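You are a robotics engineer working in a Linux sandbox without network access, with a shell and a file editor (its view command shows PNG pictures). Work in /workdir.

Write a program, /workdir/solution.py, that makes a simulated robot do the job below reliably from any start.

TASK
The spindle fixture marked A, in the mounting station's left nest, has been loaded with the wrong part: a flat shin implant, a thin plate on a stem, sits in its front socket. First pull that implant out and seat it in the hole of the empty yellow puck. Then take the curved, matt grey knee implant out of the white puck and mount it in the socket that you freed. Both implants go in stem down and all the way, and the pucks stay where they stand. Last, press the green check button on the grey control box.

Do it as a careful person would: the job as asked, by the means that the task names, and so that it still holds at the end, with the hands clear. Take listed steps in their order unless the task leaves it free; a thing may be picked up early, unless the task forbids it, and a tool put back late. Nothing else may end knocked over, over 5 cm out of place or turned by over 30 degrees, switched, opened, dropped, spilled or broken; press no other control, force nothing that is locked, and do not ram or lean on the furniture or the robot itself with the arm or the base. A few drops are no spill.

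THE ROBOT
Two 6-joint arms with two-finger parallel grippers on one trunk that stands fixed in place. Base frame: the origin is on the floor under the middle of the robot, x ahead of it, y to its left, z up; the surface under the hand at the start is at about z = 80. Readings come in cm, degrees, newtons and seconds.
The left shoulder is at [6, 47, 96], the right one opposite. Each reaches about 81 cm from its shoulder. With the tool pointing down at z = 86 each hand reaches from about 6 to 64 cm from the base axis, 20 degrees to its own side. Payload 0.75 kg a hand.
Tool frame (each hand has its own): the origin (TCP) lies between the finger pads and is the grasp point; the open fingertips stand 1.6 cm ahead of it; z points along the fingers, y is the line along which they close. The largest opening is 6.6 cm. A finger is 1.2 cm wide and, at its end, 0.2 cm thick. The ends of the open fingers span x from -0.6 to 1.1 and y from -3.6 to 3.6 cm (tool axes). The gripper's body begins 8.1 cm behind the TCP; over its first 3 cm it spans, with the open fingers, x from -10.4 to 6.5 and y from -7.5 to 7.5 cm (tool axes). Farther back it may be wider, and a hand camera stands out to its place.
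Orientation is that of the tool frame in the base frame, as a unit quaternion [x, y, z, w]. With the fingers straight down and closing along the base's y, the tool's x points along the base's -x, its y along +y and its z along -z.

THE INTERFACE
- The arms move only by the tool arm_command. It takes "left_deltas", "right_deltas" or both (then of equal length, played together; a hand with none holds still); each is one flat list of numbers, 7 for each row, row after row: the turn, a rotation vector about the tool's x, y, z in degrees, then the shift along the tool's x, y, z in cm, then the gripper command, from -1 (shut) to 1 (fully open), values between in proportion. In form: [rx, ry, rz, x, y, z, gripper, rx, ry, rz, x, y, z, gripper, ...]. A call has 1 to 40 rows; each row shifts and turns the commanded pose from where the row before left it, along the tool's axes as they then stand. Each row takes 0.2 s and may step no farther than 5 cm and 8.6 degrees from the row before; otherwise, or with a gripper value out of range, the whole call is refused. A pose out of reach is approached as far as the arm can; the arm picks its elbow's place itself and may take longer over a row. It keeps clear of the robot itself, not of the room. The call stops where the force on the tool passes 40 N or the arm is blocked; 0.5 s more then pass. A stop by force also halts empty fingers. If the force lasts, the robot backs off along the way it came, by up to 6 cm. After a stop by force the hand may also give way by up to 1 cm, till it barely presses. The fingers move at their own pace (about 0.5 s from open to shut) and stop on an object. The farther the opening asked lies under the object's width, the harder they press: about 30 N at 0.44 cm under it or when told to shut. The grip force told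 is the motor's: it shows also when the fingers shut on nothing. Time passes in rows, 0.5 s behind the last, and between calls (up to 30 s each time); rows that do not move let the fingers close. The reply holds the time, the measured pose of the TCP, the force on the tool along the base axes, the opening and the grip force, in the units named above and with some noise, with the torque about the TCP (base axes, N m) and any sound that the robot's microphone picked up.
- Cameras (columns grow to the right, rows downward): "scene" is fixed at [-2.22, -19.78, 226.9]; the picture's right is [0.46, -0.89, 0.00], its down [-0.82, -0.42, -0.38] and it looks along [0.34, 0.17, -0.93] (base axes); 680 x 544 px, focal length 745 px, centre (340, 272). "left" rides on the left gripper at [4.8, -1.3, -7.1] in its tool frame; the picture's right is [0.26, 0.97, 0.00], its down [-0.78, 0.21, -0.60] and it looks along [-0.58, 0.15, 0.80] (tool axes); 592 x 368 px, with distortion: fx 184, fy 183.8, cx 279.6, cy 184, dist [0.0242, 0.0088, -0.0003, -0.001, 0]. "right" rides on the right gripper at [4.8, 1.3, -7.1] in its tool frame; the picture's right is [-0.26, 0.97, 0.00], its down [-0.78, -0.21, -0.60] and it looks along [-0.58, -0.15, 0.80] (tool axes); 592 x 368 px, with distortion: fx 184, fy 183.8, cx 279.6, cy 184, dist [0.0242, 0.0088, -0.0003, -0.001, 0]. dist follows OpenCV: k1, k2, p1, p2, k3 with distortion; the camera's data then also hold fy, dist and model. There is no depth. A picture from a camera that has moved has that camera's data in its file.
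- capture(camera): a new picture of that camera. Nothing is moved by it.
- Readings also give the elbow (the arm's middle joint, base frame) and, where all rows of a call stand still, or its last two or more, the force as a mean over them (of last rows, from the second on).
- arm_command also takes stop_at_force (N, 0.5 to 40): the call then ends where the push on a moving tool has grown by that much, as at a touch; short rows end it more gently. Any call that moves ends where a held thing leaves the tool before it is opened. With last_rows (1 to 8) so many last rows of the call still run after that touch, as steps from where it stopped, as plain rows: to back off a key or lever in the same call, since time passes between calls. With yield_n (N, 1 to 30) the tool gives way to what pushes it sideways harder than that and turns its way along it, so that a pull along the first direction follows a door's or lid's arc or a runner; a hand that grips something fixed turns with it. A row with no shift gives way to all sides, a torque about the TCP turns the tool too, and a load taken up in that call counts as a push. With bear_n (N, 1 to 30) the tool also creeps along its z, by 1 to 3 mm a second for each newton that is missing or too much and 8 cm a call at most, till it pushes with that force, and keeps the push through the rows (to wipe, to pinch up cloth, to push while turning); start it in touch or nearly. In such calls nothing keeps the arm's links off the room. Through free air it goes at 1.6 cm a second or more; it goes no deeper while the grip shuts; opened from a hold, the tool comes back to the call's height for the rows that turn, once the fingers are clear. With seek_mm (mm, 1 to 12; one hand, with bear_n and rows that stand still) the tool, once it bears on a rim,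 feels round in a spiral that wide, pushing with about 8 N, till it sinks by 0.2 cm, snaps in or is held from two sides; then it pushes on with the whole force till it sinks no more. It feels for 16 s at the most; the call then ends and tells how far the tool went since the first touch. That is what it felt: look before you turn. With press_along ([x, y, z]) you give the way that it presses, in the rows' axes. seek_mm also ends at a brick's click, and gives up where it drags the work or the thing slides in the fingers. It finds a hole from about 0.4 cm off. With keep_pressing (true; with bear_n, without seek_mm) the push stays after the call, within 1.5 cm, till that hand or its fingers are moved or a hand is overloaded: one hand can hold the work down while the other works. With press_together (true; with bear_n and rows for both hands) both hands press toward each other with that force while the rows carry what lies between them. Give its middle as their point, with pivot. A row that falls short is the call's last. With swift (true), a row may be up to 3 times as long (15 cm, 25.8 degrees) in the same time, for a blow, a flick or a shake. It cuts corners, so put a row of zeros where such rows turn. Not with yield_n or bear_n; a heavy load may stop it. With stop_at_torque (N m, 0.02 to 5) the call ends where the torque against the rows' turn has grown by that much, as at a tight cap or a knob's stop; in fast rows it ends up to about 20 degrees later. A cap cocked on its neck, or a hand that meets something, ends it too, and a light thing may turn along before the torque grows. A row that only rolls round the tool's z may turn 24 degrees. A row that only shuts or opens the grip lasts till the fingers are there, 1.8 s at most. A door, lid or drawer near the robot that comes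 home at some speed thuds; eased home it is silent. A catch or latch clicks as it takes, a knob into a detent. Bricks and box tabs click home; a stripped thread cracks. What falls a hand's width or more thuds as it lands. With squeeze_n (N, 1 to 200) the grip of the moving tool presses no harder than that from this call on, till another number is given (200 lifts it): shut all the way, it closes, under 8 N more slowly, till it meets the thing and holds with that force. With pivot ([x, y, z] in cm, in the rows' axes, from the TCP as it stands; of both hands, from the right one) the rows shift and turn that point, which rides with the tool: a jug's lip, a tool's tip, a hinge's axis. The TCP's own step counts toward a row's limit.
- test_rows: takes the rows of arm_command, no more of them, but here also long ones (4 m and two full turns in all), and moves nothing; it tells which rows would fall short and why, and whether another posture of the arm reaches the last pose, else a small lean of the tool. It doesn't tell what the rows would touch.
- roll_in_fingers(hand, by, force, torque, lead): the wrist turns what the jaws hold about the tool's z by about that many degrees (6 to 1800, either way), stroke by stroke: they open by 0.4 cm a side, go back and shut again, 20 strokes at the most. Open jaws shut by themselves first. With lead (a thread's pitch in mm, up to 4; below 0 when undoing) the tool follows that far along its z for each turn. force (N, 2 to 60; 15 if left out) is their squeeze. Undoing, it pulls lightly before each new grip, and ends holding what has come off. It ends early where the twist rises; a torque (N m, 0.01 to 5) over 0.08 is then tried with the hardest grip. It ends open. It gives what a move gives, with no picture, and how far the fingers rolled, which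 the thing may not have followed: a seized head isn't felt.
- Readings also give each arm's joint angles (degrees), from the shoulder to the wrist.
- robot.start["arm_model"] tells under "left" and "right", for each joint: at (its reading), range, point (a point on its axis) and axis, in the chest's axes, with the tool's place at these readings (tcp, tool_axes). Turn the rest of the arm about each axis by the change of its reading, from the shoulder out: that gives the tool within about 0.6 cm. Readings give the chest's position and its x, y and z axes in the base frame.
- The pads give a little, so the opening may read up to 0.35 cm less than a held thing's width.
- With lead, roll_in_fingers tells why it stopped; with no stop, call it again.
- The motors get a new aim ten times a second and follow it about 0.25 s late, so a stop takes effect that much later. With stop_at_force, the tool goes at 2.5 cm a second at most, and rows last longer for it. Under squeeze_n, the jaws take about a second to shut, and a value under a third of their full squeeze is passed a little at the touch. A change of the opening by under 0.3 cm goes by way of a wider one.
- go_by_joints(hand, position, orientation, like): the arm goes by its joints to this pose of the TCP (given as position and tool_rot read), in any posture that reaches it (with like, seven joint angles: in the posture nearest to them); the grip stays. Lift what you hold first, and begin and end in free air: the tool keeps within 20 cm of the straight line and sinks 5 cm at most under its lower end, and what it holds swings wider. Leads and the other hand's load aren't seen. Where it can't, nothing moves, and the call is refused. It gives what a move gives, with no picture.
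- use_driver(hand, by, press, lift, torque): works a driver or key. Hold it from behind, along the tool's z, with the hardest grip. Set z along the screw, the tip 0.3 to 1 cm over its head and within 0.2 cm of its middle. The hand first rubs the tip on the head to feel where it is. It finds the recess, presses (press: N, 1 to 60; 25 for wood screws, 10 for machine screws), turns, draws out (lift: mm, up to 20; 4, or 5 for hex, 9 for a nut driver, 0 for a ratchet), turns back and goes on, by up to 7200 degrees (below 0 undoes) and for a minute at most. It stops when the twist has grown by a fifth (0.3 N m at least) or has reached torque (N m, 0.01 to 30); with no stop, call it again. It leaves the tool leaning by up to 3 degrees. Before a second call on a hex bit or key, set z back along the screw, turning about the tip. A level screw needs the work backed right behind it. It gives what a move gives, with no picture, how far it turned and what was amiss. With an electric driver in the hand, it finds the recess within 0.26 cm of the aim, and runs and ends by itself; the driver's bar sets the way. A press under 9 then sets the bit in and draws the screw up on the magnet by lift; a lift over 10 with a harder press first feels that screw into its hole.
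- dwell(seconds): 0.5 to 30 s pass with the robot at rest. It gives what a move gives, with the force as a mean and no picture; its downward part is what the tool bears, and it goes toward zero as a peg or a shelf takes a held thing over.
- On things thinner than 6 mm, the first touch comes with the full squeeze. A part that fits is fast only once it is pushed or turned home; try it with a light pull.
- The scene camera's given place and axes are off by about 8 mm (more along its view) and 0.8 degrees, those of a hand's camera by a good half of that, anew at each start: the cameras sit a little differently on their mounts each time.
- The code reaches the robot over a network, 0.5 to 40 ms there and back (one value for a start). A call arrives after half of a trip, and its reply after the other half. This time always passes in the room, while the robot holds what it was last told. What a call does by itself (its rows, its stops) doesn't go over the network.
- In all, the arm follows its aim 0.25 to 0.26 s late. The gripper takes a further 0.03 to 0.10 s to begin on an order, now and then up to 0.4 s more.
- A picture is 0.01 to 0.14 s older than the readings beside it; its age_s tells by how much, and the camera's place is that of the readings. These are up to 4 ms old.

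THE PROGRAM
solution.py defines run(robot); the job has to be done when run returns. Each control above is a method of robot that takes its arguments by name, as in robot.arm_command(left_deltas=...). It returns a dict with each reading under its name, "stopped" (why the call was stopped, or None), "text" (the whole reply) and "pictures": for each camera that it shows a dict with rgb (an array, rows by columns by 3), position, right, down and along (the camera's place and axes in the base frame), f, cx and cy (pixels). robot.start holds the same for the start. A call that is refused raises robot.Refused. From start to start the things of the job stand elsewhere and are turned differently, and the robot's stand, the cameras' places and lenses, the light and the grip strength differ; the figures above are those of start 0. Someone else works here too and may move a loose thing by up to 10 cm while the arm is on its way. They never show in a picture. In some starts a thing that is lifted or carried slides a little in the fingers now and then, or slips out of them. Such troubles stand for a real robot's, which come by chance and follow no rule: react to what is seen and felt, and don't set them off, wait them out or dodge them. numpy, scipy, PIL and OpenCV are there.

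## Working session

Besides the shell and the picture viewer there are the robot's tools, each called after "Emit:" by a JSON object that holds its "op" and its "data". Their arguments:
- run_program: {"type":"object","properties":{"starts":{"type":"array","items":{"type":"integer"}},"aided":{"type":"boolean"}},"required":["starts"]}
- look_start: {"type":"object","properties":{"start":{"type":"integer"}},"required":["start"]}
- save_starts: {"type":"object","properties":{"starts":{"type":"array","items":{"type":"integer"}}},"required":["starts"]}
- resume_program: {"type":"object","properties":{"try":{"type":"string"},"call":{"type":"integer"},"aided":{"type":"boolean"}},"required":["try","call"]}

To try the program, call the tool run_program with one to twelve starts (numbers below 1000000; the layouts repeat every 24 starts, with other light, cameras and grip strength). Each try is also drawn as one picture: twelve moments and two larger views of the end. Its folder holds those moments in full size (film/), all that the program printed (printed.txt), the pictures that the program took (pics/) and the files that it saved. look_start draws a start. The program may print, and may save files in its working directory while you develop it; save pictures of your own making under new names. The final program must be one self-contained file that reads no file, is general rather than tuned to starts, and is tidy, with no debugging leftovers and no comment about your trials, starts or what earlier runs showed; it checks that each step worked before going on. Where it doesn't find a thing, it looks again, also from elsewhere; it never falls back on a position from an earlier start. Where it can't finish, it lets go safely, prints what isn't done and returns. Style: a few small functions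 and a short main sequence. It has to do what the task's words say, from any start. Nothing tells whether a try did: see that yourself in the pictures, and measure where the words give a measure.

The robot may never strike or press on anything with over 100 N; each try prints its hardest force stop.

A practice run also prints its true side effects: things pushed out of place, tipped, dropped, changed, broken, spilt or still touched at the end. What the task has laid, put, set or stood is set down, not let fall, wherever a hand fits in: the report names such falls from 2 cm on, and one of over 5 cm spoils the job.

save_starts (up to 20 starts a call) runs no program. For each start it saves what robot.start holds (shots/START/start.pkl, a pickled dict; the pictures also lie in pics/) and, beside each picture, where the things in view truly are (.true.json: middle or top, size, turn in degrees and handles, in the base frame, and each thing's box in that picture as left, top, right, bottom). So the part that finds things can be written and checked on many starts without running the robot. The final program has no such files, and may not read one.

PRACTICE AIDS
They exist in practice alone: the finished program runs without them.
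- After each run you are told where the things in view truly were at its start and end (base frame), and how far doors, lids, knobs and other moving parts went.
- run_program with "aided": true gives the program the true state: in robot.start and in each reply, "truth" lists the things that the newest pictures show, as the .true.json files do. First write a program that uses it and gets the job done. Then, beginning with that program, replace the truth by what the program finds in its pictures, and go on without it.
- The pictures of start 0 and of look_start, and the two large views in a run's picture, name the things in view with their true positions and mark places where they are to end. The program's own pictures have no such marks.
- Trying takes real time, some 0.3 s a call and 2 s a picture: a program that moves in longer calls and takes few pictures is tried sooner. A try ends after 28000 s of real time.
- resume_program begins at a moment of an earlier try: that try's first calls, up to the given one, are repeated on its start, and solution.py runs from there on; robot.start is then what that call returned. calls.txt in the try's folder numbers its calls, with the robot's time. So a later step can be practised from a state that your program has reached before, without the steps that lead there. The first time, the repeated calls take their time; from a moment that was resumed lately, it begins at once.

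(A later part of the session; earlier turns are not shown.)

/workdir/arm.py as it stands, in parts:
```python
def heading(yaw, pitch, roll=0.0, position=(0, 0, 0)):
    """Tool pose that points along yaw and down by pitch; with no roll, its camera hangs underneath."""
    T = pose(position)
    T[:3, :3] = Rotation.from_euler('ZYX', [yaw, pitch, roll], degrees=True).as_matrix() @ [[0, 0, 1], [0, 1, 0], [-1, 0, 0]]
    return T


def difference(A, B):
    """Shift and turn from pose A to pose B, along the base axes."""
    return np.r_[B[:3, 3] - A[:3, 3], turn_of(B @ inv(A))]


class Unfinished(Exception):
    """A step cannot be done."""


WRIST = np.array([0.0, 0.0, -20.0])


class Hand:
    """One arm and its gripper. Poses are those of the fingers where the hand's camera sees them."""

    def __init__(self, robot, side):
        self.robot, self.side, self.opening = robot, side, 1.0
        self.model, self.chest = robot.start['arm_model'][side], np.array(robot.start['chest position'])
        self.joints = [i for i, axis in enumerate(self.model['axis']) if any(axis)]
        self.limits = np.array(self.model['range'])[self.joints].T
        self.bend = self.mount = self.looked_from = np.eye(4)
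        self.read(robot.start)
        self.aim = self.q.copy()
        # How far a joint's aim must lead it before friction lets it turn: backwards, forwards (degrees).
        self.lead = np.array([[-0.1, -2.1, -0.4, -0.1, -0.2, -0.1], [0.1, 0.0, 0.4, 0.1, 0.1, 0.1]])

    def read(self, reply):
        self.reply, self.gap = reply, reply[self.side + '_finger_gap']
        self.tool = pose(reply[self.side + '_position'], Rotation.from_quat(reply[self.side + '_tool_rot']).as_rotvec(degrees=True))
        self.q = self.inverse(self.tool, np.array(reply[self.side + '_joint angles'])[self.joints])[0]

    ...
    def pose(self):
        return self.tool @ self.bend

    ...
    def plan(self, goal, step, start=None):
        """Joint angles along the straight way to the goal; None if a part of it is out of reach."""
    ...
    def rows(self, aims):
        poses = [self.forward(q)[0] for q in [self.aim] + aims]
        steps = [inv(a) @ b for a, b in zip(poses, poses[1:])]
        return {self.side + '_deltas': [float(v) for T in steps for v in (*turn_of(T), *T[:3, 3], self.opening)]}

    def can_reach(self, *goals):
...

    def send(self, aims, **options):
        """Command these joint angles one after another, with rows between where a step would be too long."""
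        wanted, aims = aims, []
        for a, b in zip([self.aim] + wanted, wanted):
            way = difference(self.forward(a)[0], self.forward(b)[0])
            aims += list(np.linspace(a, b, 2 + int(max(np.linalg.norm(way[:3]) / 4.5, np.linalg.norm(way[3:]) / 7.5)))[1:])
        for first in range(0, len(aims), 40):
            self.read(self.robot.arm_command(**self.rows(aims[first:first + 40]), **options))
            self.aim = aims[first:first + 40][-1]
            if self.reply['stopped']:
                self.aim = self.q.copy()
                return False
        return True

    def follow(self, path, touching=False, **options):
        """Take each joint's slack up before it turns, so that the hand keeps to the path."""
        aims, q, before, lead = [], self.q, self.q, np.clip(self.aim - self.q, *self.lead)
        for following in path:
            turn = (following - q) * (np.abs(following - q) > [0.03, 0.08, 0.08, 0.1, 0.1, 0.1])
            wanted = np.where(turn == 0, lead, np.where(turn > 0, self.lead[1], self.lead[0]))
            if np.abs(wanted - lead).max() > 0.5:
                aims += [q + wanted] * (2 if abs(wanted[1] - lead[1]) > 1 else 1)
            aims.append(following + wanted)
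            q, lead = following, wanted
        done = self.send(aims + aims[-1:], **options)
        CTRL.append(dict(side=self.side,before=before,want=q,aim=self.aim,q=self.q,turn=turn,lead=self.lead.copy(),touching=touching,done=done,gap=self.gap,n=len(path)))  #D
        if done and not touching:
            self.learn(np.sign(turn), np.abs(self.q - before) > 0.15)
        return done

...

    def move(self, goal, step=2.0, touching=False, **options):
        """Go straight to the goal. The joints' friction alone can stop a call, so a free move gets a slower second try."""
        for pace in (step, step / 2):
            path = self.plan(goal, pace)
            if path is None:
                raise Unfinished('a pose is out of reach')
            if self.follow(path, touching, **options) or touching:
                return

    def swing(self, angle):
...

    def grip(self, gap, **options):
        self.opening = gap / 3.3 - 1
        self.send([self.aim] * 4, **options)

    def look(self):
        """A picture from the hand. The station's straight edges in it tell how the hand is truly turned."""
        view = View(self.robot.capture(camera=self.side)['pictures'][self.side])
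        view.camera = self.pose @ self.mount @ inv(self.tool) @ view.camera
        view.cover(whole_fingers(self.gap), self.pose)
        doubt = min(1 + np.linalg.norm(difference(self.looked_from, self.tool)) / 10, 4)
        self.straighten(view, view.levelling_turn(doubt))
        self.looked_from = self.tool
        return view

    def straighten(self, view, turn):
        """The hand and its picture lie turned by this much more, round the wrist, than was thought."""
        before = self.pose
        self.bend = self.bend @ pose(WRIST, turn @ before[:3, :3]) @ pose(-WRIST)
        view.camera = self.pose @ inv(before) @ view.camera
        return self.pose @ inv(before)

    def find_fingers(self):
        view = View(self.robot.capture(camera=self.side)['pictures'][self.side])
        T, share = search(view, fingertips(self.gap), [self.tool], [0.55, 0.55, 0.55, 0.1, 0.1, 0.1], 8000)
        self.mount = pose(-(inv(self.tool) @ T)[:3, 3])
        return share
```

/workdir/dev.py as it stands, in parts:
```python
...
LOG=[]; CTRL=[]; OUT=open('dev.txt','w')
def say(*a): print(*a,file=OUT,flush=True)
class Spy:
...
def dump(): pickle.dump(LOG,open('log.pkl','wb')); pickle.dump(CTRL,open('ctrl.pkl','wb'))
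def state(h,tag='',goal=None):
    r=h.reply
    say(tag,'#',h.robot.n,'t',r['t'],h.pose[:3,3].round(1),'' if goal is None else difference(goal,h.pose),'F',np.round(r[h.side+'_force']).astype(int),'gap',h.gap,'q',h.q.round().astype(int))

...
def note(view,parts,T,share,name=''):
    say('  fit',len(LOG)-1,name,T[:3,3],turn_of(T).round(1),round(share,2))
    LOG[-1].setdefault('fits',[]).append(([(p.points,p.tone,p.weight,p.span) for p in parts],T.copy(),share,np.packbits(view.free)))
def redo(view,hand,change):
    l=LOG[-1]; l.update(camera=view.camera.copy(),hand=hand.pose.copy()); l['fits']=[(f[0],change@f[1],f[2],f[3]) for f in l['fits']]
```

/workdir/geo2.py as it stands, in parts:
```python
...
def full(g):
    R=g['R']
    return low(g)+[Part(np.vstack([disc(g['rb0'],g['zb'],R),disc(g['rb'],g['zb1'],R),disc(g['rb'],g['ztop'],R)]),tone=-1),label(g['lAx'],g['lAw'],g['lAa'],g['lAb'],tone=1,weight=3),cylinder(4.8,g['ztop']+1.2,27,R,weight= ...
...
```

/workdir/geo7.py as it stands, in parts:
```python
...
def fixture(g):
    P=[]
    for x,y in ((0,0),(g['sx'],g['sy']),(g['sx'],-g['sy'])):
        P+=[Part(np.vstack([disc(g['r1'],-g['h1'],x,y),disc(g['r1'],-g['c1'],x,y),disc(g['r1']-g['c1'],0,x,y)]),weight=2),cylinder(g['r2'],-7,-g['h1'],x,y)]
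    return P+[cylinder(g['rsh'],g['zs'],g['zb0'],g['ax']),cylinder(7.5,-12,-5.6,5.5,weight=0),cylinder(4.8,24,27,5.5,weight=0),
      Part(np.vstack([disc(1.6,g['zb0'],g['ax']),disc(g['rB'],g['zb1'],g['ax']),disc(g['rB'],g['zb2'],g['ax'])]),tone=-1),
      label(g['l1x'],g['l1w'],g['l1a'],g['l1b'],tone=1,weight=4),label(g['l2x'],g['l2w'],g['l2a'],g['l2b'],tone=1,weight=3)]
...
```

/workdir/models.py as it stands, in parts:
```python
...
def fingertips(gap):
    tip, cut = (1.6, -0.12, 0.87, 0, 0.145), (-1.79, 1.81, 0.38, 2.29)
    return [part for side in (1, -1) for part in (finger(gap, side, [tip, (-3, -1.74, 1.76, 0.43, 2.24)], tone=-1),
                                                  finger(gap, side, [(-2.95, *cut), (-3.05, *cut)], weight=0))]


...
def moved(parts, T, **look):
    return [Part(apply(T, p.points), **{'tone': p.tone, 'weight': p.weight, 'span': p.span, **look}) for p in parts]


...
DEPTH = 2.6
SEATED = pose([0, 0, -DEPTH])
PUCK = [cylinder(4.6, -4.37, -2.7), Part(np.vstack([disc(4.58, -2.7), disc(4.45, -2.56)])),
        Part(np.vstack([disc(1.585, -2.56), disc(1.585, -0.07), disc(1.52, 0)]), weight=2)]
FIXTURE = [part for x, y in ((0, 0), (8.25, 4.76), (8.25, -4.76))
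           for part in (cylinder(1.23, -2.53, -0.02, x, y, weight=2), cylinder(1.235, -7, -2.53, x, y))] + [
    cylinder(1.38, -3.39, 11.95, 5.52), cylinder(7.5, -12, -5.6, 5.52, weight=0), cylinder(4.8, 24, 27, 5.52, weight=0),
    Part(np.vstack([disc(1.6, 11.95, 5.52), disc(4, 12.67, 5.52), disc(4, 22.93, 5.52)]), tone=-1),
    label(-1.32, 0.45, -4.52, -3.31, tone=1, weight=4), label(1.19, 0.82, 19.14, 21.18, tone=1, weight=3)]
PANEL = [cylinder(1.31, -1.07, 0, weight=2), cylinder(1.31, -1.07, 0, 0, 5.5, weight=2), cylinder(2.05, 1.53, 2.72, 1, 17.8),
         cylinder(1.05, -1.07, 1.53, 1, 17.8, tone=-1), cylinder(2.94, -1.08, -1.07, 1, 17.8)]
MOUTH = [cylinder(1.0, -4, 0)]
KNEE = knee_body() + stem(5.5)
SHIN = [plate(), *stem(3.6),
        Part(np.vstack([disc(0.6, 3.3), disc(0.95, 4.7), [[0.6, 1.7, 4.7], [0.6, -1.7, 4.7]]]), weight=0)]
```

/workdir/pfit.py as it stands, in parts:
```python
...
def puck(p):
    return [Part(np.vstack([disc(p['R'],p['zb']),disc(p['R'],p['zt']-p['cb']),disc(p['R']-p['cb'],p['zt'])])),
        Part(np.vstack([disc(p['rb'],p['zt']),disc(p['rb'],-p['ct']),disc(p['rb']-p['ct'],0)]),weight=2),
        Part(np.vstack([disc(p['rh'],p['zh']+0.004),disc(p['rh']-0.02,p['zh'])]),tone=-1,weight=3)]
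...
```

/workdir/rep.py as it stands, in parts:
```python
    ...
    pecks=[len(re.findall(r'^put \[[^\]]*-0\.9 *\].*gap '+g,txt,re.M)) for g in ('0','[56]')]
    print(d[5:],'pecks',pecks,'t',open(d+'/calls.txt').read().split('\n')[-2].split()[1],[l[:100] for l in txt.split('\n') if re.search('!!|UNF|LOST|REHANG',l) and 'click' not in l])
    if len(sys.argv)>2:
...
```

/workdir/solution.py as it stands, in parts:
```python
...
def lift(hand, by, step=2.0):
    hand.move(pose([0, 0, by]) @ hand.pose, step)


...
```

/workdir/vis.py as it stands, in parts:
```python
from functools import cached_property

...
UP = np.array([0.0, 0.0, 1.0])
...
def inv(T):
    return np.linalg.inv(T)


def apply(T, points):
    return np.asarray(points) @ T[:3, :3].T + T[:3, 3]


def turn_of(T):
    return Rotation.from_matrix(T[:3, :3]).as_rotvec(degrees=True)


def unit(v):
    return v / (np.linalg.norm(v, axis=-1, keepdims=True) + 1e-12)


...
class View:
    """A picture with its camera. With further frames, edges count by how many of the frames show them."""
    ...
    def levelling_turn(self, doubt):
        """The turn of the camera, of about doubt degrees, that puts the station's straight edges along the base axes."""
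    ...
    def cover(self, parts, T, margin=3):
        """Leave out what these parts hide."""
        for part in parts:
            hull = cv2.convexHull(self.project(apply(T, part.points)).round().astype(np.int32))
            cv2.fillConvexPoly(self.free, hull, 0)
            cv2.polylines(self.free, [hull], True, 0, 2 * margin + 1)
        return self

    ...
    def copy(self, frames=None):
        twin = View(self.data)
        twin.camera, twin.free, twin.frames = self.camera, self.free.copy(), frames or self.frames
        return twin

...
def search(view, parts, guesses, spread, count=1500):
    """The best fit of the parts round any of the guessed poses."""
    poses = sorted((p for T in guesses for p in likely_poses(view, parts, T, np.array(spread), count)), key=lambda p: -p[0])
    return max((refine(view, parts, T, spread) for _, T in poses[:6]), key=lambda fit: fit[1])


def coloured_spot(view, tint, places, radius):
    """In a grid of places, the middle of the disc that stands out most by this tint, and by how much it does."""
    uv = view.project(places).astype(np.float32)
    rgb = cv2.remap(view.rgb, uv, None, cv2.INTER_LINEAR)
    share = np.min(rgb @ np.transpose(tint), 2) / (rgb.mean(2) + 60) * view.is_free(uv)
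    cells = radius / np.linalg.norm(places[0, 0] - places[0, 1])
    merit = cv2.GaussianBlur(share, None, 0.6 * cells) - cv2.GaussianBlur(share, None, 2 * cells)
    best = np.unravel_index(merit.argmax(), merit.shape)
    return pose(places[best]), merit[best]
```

```bash
cd /workdir && grep -h "^  find" runs/02[5-7]_start*/dev.txt | awk '{print $2, $NF}' | sort | awk '{a[$1]=a[$1]" "$2} END{for(k in a) print k, a[k]}' | cut -c1-200; cp arm.py arm_v27.py; cp task.py task_v30.py; python - <<'E'
s=open('arm.py').read()
def rep(a,b):
    global s
    assert s.count(a)==1,(s.count(a),a)
    s=s.replace(a,b)
rep('''    """A step cannot be done."""

''','''    """A step cannot be done."""


class Lost(Unfinished):
    """Things are not as they were last seen; a new look may help."""

''')
rep('''    """One arm and its gripper. Poses are those of the fingers where the hand's camera sees them."""
''','''    """One arm and its gripper. Poses are those of the fingers where the hand's camera sees them.

    load is the implant that it holds, and held that implant's pose in the hand."""
    load = held = width = None
''')
rep('''    def move(self, goal, step=2.0, touching=False, **options):
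        """Go straight to the goal. The joints' friction alone can stop a call, so a free move gets a slower second try."""
        for pace in (step, step / 2):
            path = self.plan(goal, pace)
            if path is None:
                raise Unfinished('a pose is out of reach')
            if self.follow(path, touching, **options) or touching:
                return
''','''    def move(self, goal, step=2.0, touching=False):
        """Go straight to the goal. The joints' friction alone can stop a call, so a free move gets slower further tries."""
        for pace in (step, step / 2, step / 3):
            path = self.plan(goal, pace)
            if path is None:
                raise Lost(f'a place is out of the {self.side} hand\\'s reach')
            if self.follow(path, touching) or touching:
                return
        raise Lost(f'the {self.side} arm is blocked')

    def shift(self, by, step=2.0):
        self.move(pose(by) @ self.pose, step)

    def back_off(self, by):
        self.shift(-by * unit(self.pose[:3, 2] * [1, 1, 0]), 1.2)

    def carry(self, place, step=2.0, touching=False):
        self.move(place @ inv(self.held), step, touching)
''')
rep('''    def grip(self, gap, **options):
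        self.opening = gap / 3.3 - 1
        self.send([self.aim] * 4, **options)
''','''    def set_gap(self, gap):
        self.opening, self.load = min(gap / 3.3 - 1, 1), None
        self.send([self.aim] * 4)

    def grip(self, implant, grasp, width):
        self.set_gap(0)
        self.load, self.held, self.width = implant, inv(grasp), width

    def holds(self):
        return self.load is not None and self.width / 2 < self.gap < self.width + 0.6
''')
rep('def send(self, aims, **options):','def send(self, aims):')
rep('self.rows(aims[first:first + 40]), **options))','self.rows(aims[first:first + 40])))')
rep('def follow(self, path, touching=False, **options):','def follow(self, path, touching=False):')
rep('self.send(aims + aims[-1:], **options)','self.send(aims + aims[-1:])')
rep('''        view = View(self.robot.capture(camera=self.side)['pictures'][self.side])
        view.camera = self.pose''','''        view = capture(self.robot, self.side)
        view.camera = self.pose''')
rep('''        view = View(self.robot.capture(camera=self.side)['pictures'][self.side])
        T, share = search(view, fingertips(self.gap), [self.tool], [0.55, 0.55, 0.55, 0.1, 0.1, 0.1], 8000)
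        self.mount = pose(-(inv(self.tool) @ T)[:3, 3])
        return share
''','''        """Where the camera sits on the hand, from where it sees the fingertips."""
        T, _ = search(capture(self.robot, self.side), fingertips(self.gap), [self.tool], [0.55, 0.55, 0.55, 0.1, 0.1, 0.1], 8000)
        self.mount = pose(-(inv(self.tool) @ T)[:3, 3])
''')
rep('''WRIST = np.array([0.0, 0.0, -20.0])
''','''def capture(robot, camera):
    return View(robot.capture(camera=camera)['pictures'][camera])


def scene_view(robot):
    view = capture(robot, 'scene')
    eye = view.camera[:3, 3]
    view.camera = pose(eye, view.levelling_turn(1.0)) @ pose(-eye) @ view.camera
    return view


WRIST = np.array([0.0, 0.0, -20.0])
OPEN = 6.6
''')
rep('min(gap / 3.3 - 1, 1)','min(2 * gap / OPEN - 1, 1)')
open('arm.py','w').write(s)
E
cat > task.py <<'E'


YELLOW, GREEN = [[1, 0, -1], [0, 1, -1]], [[-1, 1, 0], [0, 1, -1]]
NEAR, FAR = [0.35, 0.35, 0.35, 0.6, 0.6, 0.6], [1.3, 1.3, 1.3, 1.2, 1.2, 1.2]
TABLE = 80.0


class Shin:
    """Pinched flat by its plate, from the front.

    grasp and review are poses of the hand; the implant may slide and turn round pinch, to within play of one of slides.
    It is measured with its tip at the places in showing, drawn across the hole along sweep, and pushed in by depth."""
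    name, parts, width, height, depth = 'shin implant', SHIN, 0.53, 5.23, 1.8
    grasp = pose([-0.2, 0, 4.965]) @ heading(0, 0, -90) @ pose([-1.7, 0, -1.6])
    review = heading(0, 30, -90, [0, 0, 1]) @ pose([-2.5, 0, -8])
    pinch, play = pose([-0.6, 1.3, 4.965]), [0.4, 0.5, 0.05, 0.6, 0.6, 6]
    slides = [pose(), pose([0.8, 0, 0])]
    showing = [[-2, 0, 5], [0, 1, 4], [0, 0, 2.5]]
    sweep, overshoot = np.array([1.0, 0, 0]), 0.35


class Knee:
    """Pinched across its width, from the front. The other hand can hold it by the stem, from behind."""
    name, parts, width, height, depth = 'knee implant', KNEE, 5.65, 7.55, 2.8
    grasp = pose([0, 0, 4.9]) @ heading(0, 20) @ pose([0.2, 0, -2.0])
    stem_grasp = pose([0.5, 0, 1.5]) @ heading(180, 15)
    review = pose([-7, 0, 0]) @ SEATED @ grasp
    pinch, play = pose([-2.15, 0, 5.95]), [0.3, 0.1, 0.3, 1.2, 3.2, 2]
    slides = [pose([0, 0, -before], [0, swing, 0]) @ pose([0, 0, -after])
              for before, after in ((0.3, 0), (1.3, 0), (0, 1.3)) for swing in range(-21, 90, 12)]
    showing = [[-10, -7.5, 6], [-8, -6, 5.5], [-7, -5, 4]]
    sweep, overshoot = np.array([0, 1.0, 0]), 0.55


def check_grip(hand):
    if hand.load and not hand.holds():
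        raise Unfinished(f'the {hand.load.name} has slipped out of the fingers')


class Holder:
    """A puck, the fixture or the control box. area: x from, x to, y from, y to and z of where to look for it."""

    def __init__(self, name, shape, area, tint=None, load=None):
        self.name, self.shape, self.area, self.tint, self.load = name, shape, area, tint, load
        self.pose = None

    @property
    def parts(self):
        return self.shape + (moved(self.load.parts, SEATED) if self.load else [])

    def places(self, step):
        x0, x1, y0, y1, z = self.area
        x, y = np.meshgrid(np.arange(x0, x1, step), np.arange(y0, y1, step))
        return np.dstack([x, y, np.full(x.shape, z)])

    def find_in(self, view):
        if not self.tint:
            guesses = [pose(place) for place in self.places(12).reshape(-1, 3)]
            return search(view, self.parts, guesses, [3, 3, 0.3, 0.1, 0.1, 0.3], 3000)
        drop, radius = (2.1, 4.6) if self.shape is PUCK else (0, 1.3)
        guess = pose([0, 0, drop]) @ coloured_spot(view, self.tint, self.places(0.25) - [0, 0, drop], radius)
        return search(view, self.parts, [guess], [0.6, 0.6, 0.3, 0.1, 0.1, 0.3])

    def spot(self, views):
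        """Find it roughly, anywhere in its area, in whichever picture shows it best."""
        T, share = max((self.find_in(view) for view in views), key=lambda fit: fit[1])
        self.pose = T if share > 0.45 else None
        say('spot', self.name, T[:3, 3], round(share, 2))  #D

    def track(self, hand, spreads=(NEAR, FAR), hidden=None):
        """Look from the hand, and place it by that picture. hidden: parts and pose of what stands in front of it."""
        check_grip(hand)
        view = hand.look()
        hidden = (hand.load.parts, hand.pose @ hand.held) if hand.load else hidden
        clear = view.copy().cover(*hidden) if hidden else view
        for spread in spreads:
            T, share = search(clear, self.parts, [self.pose], spread, 3000 if spread is NEAR else 12000)
            note(clear, self.parts, T, share, self.name)  #D
            if share > 0.6:
                break
        if share < 0.55:
            raise Lost(f'the {self.name} is not to be seen')
        self.pose = hand.straighten(view, np.degrees(np.cross(T[:3, 2], UP)) if self.shape is PUCK else -turn_of(T)) @ T
        redo(view, hand, self.pose @ inv(T))  #D
        if not self.load:
            self.pose = pose(self.pose[:3, 3])
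        return view


class HandedKnee:
    """The knee implant in the other hand, near an expected pose."""
    MIDDLE = pose([0, 0, 4.5])

    def __init__(self, expected):
        self.expected = self.pose = expected

    def track(self, hand):
        view, guesses = hand.look(), [self.expected @ self.MIDDLE, self.pose @ self.MIDDLE]
        T, share = search(view, moved(KNEE, inv(self.MIDDLE)), guesses, [0.8, 0.8, 0.8, 2, 4.5, 2], 25000)
        note(view, KNEE, T @ inv(self.MIDDLE), share, 'handed')  #D
        if share > 0.4:
            self.pose = T @ inv(self.MIDDLE)


def close_in(hand, thing, place):
    """Go along the fingers to this place at the thing, and look again after each step."""
    for back, within in ((6, 1.0), (3.2, 0.25), (1.5, 0.25), (0, 0.25)):
        goal = place @ pose([0, 0, -back])
        for _ in range(4):
            hand.move(thing.pose @ goal, 1.5)
            thing.track(hand)
            state(hand, f'approach {back}', thing.pose @ goal)  #D
            if np.linalg.norm(difference(hand.pose, thing.pose @ goal)[:3]) < within:
                break


def take(hand, holder, vantage):
    """Grip the holder's implant and pull it straight up out of its hole."""
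    implant = holder.load
    hand.move(holder.pose @ vantage, 3)
    holder.track(hand, [FAR[:5] + [3 if holder.shape is PUCK else 1.2]])
    hand.set_gap(implant.width + 2.1)
    close_in(hand, holder, SEATED @ implant.grasp)
    hand.grip(implant, implant.grasp, implant.width)
    start = hand.pose
    for height in (1.5, 3.5, 5):
        if hand.holds():
            hand.move(pose([0, 0, height]) @ start, 0.6, touching=height > 4)
            hand.look()
            state(hand, 'lift', pose([0, 0, height]) @ start)  #D
    if not hand.holds():
        hand.set_gap(implant.width + 2.1)
        raise Lost(f'the {implant.name} does not come out of the {holder.name}')
    holder.load = None


def regrip(hand, helper, swing):
    """The knee implant has swung in the fingers: the helper holds it by the stem while the hand grips it anew."""
    say('REGRIP', swing)  #D
    before, home, between = hand.pose, helper.pose, heading(45, 55, 0, [42, -15, 106])
    meeting = pose([37, -4, 103], [0, 0, 90]) @ pose(turn=[0, swing / 2, 0]) @ inv(hand.held)
    for goal in (between, meeting, meeting):
        hand.move(goal, 3)
        hand.look()
    check_grip(hand)
    expected = hand.pose @ hand.held
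    helper.move(expected @ Knee.stem_grasp @ pose([0, 0, -10]), 3)
    knee = HandedKnee(expected)
    knee.track(helper)
    close_in(helper, knee, Knee.stem_grasp)
    helper.grip(Knee, Knee.stem_grasp, 1.15)
    state(helper, 'stem gripped')  #D
    while helper.holds() and not_yet():
        pass
E
echo
```

```text
fixture  0.7 0.72 0.72 0.72 0.73 0.73 0.73 0.74 0.75 0.77 0.77 0.77 0.78 0.79 0.8 0.8
yellow  0.0 0.0 0.0 0.0 0.82 0.83 0.85 0.85 0.85 0.86 0.86 0.87 0.87 0.87 0.88 0.89 0.89 0.89 0.89 0.89 0.9 0.9 0.91 0.93
white  0.82 0.82 0.84 0.85 0.86 0.87 0.87 0.88 0.89 0.9 0.92 0.93 0.95 0.95 0.95 0.96
control  0.87 0.88 0.89 0.89 0.89 0.89 0.91 0.91 0.91 0.92 0.92 0.93 0.94 0.94 0.95 0.95
```

```bash
cd /workdir && python - <<'E'
s=open('task.py').read()
s=s[:s.index('    while helper.holds() and not_yet():')]
s+='''    if helper.holds():
        for _ in range(3):
            hand.set_gap(OPEN)
            hand.retreat(7)
            close_in(hand, HandedKnee(expected), Knee.grasp)
            hand.grip(Knee, Knee.grasp, Knee.width)
            if hand.holds():
                break
        else:
            raise Unfinished('the knee implant cannot be gripped anew')
    helper.set_gap(OPEN)
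    helper.retreat(8)
    helper.move(home, 3)
    for goal in (between, before):
        hand.move(goal, 3)
        hand.look()


class Insertion:
    """Puts an implant into a holder's hole. Places are those of the stem's tip, from the mouth, in axes turned by yaw."""

    def __init__(self, hand, implant, holder):
        self.hand, self.implant, self.holder = hand, implant, holder

    @property
    def mouth(self):
        return self.holder.pose @ pose(turn=[0, 0, self.holder.yaw])

    def go(self, place, lean=0, step=1.0):
        self.hand.carry(self.mouth @ pose(place, lean * np.cross(UP, self.implant.sweep)), step, touching=place[2] < 0)

    def guide(self, place, lean=0, step=1.0):
        """Go there and look: the picture, and where the tip has got to."""
        self.go(place, lean, step)
        view = self.holder.track(self.hand)
        tip = inv(self.mouth) @ self.hand.pose @ self.hand.held
        state(self.hand, f'put {np.round(place, 2)} tip {tip[:3, 3]} {turn_of(tip).round(1)}')  #D
        LOG[-1].update(place=place, tip=self.hand.pose @ self.hand.held, hole=self.holder.pose, yaw=self.holder.yaw, name=self.implant.name)  #D
        return view, tip[:3, 3]

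    def measure(self):
        """Find how it lies in the hand, as what stands still while the background moves. Returns its swing."""
        hand, implant, views = self.hand, self.implant, []
        for place in implant.showing:
            self.go(place, step=2)
            views.append(hand.look() if self.holder.shape is FIXTURE else self.holder.track(hand, [FAR]))
        check_grip(hand)
        stack = views[-1].copy([view.rgb for view in views])
        gripped = hand.pose @ inv(implant.grasp) @ implant.pinch
        guesses = [gripped @ slide for slide in implant.slides]
        T, share = search(stack, moved(implant.parts, inv(implant.pinch)), guesses, implant.play, 3000)
        hand.held = inv(hand.pose) @ T @ inv(implant.pinch)
        say('MEASURE', implant.name, (inv(gripped) @ T)[:3, 3], turn_of(inv(gripped) @ T).round(1), 'tip', (implant.grasp @ hand.held)[:3, 3], round(share, 2), hand.gap)  #D
        note(views[-1], implant.parts, hand.pose @ hand.held, share, implant.name)  #D
        return turn_of(inv(gripped) @ T)[1]

    def height_in_hole(self, view):
        """How far above the hole's bottom the picture shows the implant; None if it does not show it in the hole."""
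        guesses = [self.mouth @ pose([0, 0, height - DEPTH]) for height in (0.1, 0.9)]
        T, share = search(view.copy().cover(MOUTH, self.mouth), self.implant.parts, guesses, [0.04, 0.04, 0.2, 1.2, 1.2, 5])
        say('SEEN', self.implant.name, difference(self.mouth @ SEATED, T), round(share, 2))  #D
        note(view, self.implant.parts, T, share, self.implant.name)  #D
        return (T - self.mouth)[2, 3] + DEPTH if share > 0.45 else None

    def enters(self, aside):
        """Lean the stem, draw its low edge across the hole till it drops in, stand it up and push it down."""
        implant = self.implant
        middle = aside * np.cross(UP, implant.sweep)
        start = middle - 0.35 * implant.sweep
        self.guide(start + 1.5 * UP, 12)
        for _ in range(3):
            if np.linalg.norm((self.guide(start + 0.6 * UP, 12, 0.5)[1] - start)[:2]) < 0.2:
                break
        self.go(start - 0.5 * UP, 12, 0.5)
        self.guide(middle + implant.overshoot * implant.sweep - 0.6 * UP, 12, 0.2)
        if self.guide(-0.9 * UP, 0, 0.5)[1][2] < -0.45:
            view, tip = self.guide(-implant.depth * UP, 0, 0.5)
            if self.height_in_hole(view) is not None and tip[2] < 0.8 - implant.depth:
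                return True
        self.go(2.3 * UP, 0, 0.6)
        return False

    def put_in(self, helper):
        for aside in (0, 0, 0, 0.2, -0.2, 0, 0.3, -0.3, 0, 0):
            swing = self.measure()
            if self.implant is Knee:
                if not -7 < swing < 13:
                    regrip(self.hand, helper, swing)
                    continue
                self.go([-3, 0, 2.4])
                self.holder.track(self.hand, [FAR])
            if self.enters(aside):
                self.hand.set_gap(self.implant.width + 3.5)
                self.hand.retreat(4.3)
                return
        raise Unfinished(f'the {self.implant.name} does not go into the {self.holder.name}')

    def push_home(self):
        fingertips_on_top = pose([0, 0, self.implant.height - DEPTH], turn_of(self.implant.review)) @ pose([-0.4, 0, -1.6])
        self.hand.set_gap(0)
        for height in (3, -0.4, 3):
            self.hand.move(self.mouth @ pose([0, 0, height]) @ fingertips_on_top, 0.8, touching=height < 0)
            state(self.hand, f'push home {height}')  #D
        self.hand.set_gap(OPEN)

    def check(self):
        """See that it stands all the way in, if need be from other places; where it stands too high, push it down."""
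        for aside in (0, 2, -2, 0):
            self.hand.move(self.mouth @ pose([0, aside, 0]) @ self.implant.review)
            height = self.height_in_hole(self.holder.track(self.hand, [FAR], (self.implant.parts, self.mouth @ SEATED)))
            if height is not None:
                if height < 0.45:
                    return
                self.push_home()
        raise Unfinished(f'the {self.implant.name} is not seen seated in the {self.holder.name}')


def free_yaw(hand, puck, other):
    """The direction from which the hand reaches the puck and keeps clear of the other one."""
    for yaw in sorted(range(-70, 30, 10), key=lambda yaw: abs(yaw + 32)):
        goal = puck.pose @ pose([0, 0, -DEPTH], [0, 0, yaw]) @ inv(hand.held)
        body = apply(goal, [[x, 0, z] for x in (-10.4, -5, 0, 6.5) for z in (-8, -13, -19)])
        clear = other.pose is None or np.linalg.norm(body - other.pose[:3, 3], axis=1).min() > 7.5
        if clear and hand.can_reach(pose([0, 0, 13]) @ goal, goal, goal @ pose([0, 0, -4.3])):
            say('yaw', yaw)  #D
            return yaw
    raise Lost(f'the {puck.name} is out of reach')


def withdraw(hand, holder):
    """Take the hand, and what it holds, away from the holder."""
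    if holder.shape is not FIXTURE:
        return hand.lift(max(0, 102 - hand.pose[2, 3]), 1)
    if hand.holds() and holder.pose is not None:
        hand.lift(np.clip(2.3 + (holder.pose - hand.pose @ hand.held)[2, 3], 0, 5), 0.6)
    hand.retreat(10)


def lay_down(hand, pucks):
    """Lay what the hand holds on the table, well away from the pucks."""
    taken = [puck.pose[:2, 3] for puck in pucks if puck.pose is not None]
    free = [(38, y) for y in range(-60, 30, 5) if all(np.linalg.norm(place - (38, y)) > 13 for place in taken)]
    place = min(free, key=lambda place: abs(place[1] - hand.pose[1, 3]))
    along = hand.pose[:3, 2]
    above = pose(turn=unit(np.cross(UP, along)) * (80 + np.degrees(np.arcsin(along[2])))) @ hand.pose
    above[:3, 3] = *place, 100
    hand.move(above)
    hand.look()
    lowest = min(apply(hand.pose @ hand.held, part.points)[:, 2].min() for part in hand.load.parts)
    hand.move(pose([0, 0, TABLE - 0.2 - lowest]) @ hand.pose, 0.6, touching=True)


class Job:
    """The hands, the things and the steps of the job."""

    def __init__(self, robot):
        self.robot, self.right, self.left = robot, Hand(robot, 'right'), Hand(robot, 'left')
        self.fixture = Holder('fixture', FIXTURE, (60, 80, -40, 5, 105.6), load=Shin)
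        self.yellow = Holder('yellow puck', PUCK, (24, 70, -65, 10, 84.6), YELLOW)
        self.white = Holder('white puck', PUCK, (36, 62, -40, 15, 84.6), load=Knee)
        self.panel = Holder('control box', PANEL, (40, 80, 0, 70, 87.4), GREEN)
        view = scene_view(robot)
        for holder in (self.fixture, self.yellow, self.white, self.panel):
            self.spot(holder, [view.copy()])
        for hand in (self.right, self.left):
            hand.find_fingers()
            hand.look()

    def spot(self, holder, views):
        if holder is self.white and self.yellow.pose is not None:
            views = [view.cover(PUCK, self.yellow.pose) for view in views]
        holder.spot(views)

    def persist(self, step, hand, holder):
        """Do a step at a holder. While that is not found, swing the arm elsewhere and search its whole area again."""
        for swing in (10, -15, 35, None):
            try:
                if holder.pose is None:
                    raise Lost(f'the {holder.name} is not to be found')
                return step()
            except Lost as trouble:
                say('LOST', trouble)  #D
                if swing is None or self.left.load:
                    raise
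            withdraw(hand, holder)
            views = [hand.look()]
            hand.swing(swing if hand is self.right else -swing)
            self.spot(holder, views + [hand.look(), scene_view(self.robot)])

    def pull_shin(self):
        self.right.move(self.fixture.pose @ heading(0, 30, 0, [-18, -3, 8]), 3)
        take(self.right, self.fixture, heading(0, 0, -90, [-11, -1.5, 4]))
        self.right.move(pose([-10, 0, 1]) @ self.right.pose)

    def seat_shin(self):
        insertion = Insertion(self.right, Shin, self.yellow)
        if self.right.load:
            self.yellow.yaw = free_yaw(self.right, self.yellow, self.white)
            insertion.put_in(self.left)
        insertion.check()
        self.right.lift(8)
        self.right.set_gap(OPEN)

    def take_knee(self):
        take(self.right, self.white, heading(0, 45, 0, [-6, 0, 13]))
        self.right.lift(12)

    def mount_knee(self):
        self.fixture.yaw = 10
        insertion = Insertion(self.right, Knee, self.fixture)
        if self.right.load:
            insertion.go([-17.5, -2, 8], step=2)
            insertion.put_in(self.left)
        insertion.check()
        self.right.move(heading(10, 45, 0, [28, -58, 112]), 3)

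    def press_button(self):
        def over(height):
            return self.panel.pose @ pose([0, 0, height]) @ heading(0, 60) @ pose([-0.4, 0, -1.6])

        hand = self.left
        hand.set_gap(0)
        hand.move(over(8) @ pose([0, 0, -3]), 3)
        self.panel.track(hand, [FAR])
        for depth in (1.5, 2, 2.5):
            for height in (4, 2, 0.8):
                hand.move(over(height), 0.5 if height < 2 else 1.5)
                self.panel.track(hand)
                state(hand, f'press {height}', over(height))  #D
            hand.move(over(-depth), 0.5, touching=True)
            clicked = 'click' in hand.reply['text']
            hand.move(over(4), 1.5)
            if clicked:
                return hand.move(over(25) @ pose([0, 0, -8]), 3)
        raise Unfinished('the check button does not click')

    def let_go(self, holder):
        """Lay down what is still held and take the hands clear, an empty one first."""
        for hand in sorted((self.right, self.left), key=Hand.holds):
            with suppress(Unfinished, self.robot.Refused):
                if hand.holds():
                    withdraw(hand, holder)
                    lay_down(hand, (self.yellow, self.white))
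                hand.set_gap(OPEN)
                hand.retreat(8)


def run(robot):
    robot = Spy(robot)  #D
    job = Job(robot)
    steps = [('pull the shin implant out of the fixture', job.pull_shin, job.right, job.fixture),
             ('seat the shin implant in the yellow puck', job.seat_shin, job.right, job.yellow),
             ('take the knee implant out of the white puck', job.take_knee, job.right, job.white),
             ('mount the knee implant in the fixture', job.mount_knee, job.right, job.fixture),
             ('press the check button', job.press_button, job.left, job.panel)]
    steps = hook(job, steps)  #D
    for done, (_, step, hand, holder) in enumerate(steps):
        try:
            job.persist(step, hand, holder)
        except (Unfinished, robot.Refused) as trouble:
            say('UNFINISHED', trouble); hand.look()  #D
            job.let_go(holder)
            print(f'Stopped: {trouble}. Not done:', '; '.join(name for name, *_ in steps[done:]))
            return
'''
s=s.replace('''        self.pose = None

    @property
    def parts''','''        self.pose, self.yaw = None, 0

    @property
    def parts''')
s=s.replace('''    """A puck, the fixture or the control box. area: x from, x to, y from, y to and z of where to look for it."""''','''    """A puck, the fixture or the control box, with the implant that stands in it at the start.

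    area: x from, x to, y from, y to and z of where to look for it. yaw: the direction from which it is loaded."""''')
open('task.py','w').write(s)
a=open('arm.py').read()
old=a[a.index('    def shift(self'):a.index('    def carry(')]
a=a.replace(old,'''    def lift(self, by, step=2.0):
        self.move(pose([0, 0, by]) @ self.pose, step)

    def retreat(self, by):
        self.move(self.pose @ pose([0, 0, -by]), 1.2)

''')
open('arm.py','w').write(a)
v=open('vis.py').read()
v=v.replace('from functools import','from contextlib import suppress\nfrom functools import',1)
v=v.replace('''    best = np.unravel_index(merit.argmax(), merit.shape)
    return pose(places[best]), merit[best]''','''    return pose(places[np.unravel_index(merit.argmax(), merit.shape)])''').replace('stands out most by this tint, and by how much it does.','stands out most by this tint.')
open('vis.py','w').write(v)
E
cat > hook.py <<'E'
def hook(job, steps):
    return steps
E
cat > devtail.py <<'E'

_run=run
def run(robot):
    try: _run(robot)
    finally: dump()
E
cat > mk.sh <<'E'
cat vis.py models.py arm.py dev.py ${1:-hook.py} task.py devtail.py > solution.py
E
cat > hook_swing.py <<'E'
def hook(job, steps):
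    """induce a swing after the knee is lifted; push home once"""
    k=int(abs(job.yellow.pose[1,3])*100)%5
    def swing():
        r=job.right; p=(20,0,45,10,125)[k]; before=r.pose
        r.move(heading(10,p,0,[44,-20,104]))
        job.robot.arm_command(**r.rows([r.aim]*3),squeeze_n=8 if p<100 else 5); r.read(job.robot.arm_command(**r.rows([r.aim]*3),squeeze_n=200))
        say('INDUCED',p); r.move(before)
    return steps[:3]+[('swing',swing,job.right,job.white)]+steps[3:]
E
sh mk.sh hook_swing.py; python -c "import ast;ast.parse(open('solution.py').read())"; python -m pyflakes solution.py 2>&1 | head
```

```text
python3.13: No module named pyflakes
```

```bash
cd /workdir && python - <<'E'
s=open('task.py').read()
s=s.replace("    before, home, between = hand.pose, helper.pose, heading(45, 55, 0, [42, -15, 106])","    before, between = hand.pose, heading(45, 55, 0, [42, -15, 106])")
s=s.replace("helper.move(home, 3)","helper.move(helper.home, 3)")
s=s.replace("return hand.move(over(25) @ pose([0, 0, -8]), 3)","return hand.move(hand.home, 3)")
open('task.py','w').write(s)
a=open('arm.py').read()
a=a.replace("        self.aim = self.q.copy()\n        # How","        self.aim, self.home = self.q.copy(), self.pose\n        # How")
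open('arm.py','w').write(a)
r=open('rep.py').read()
r=r.replace("LOST|REHANG","LOST|REGRIP|INDUCED")
open('rep.py','w').write(r)
E
sh mk.sh hook_swing.py; grep -n "home" solution.py | head
```

```text
380:        self.aim, self.home = self.q.copy(), self.pose
569:    """induce a swing after the knee is lifted; push home once"""
743:    helper.move(helper.home, 3)
828:    def push_home(self):
833:            state(self.hand, f'push home {height}')  #D
844:                self.push_home()
964:                return hand.move(hand.home, 3)
```

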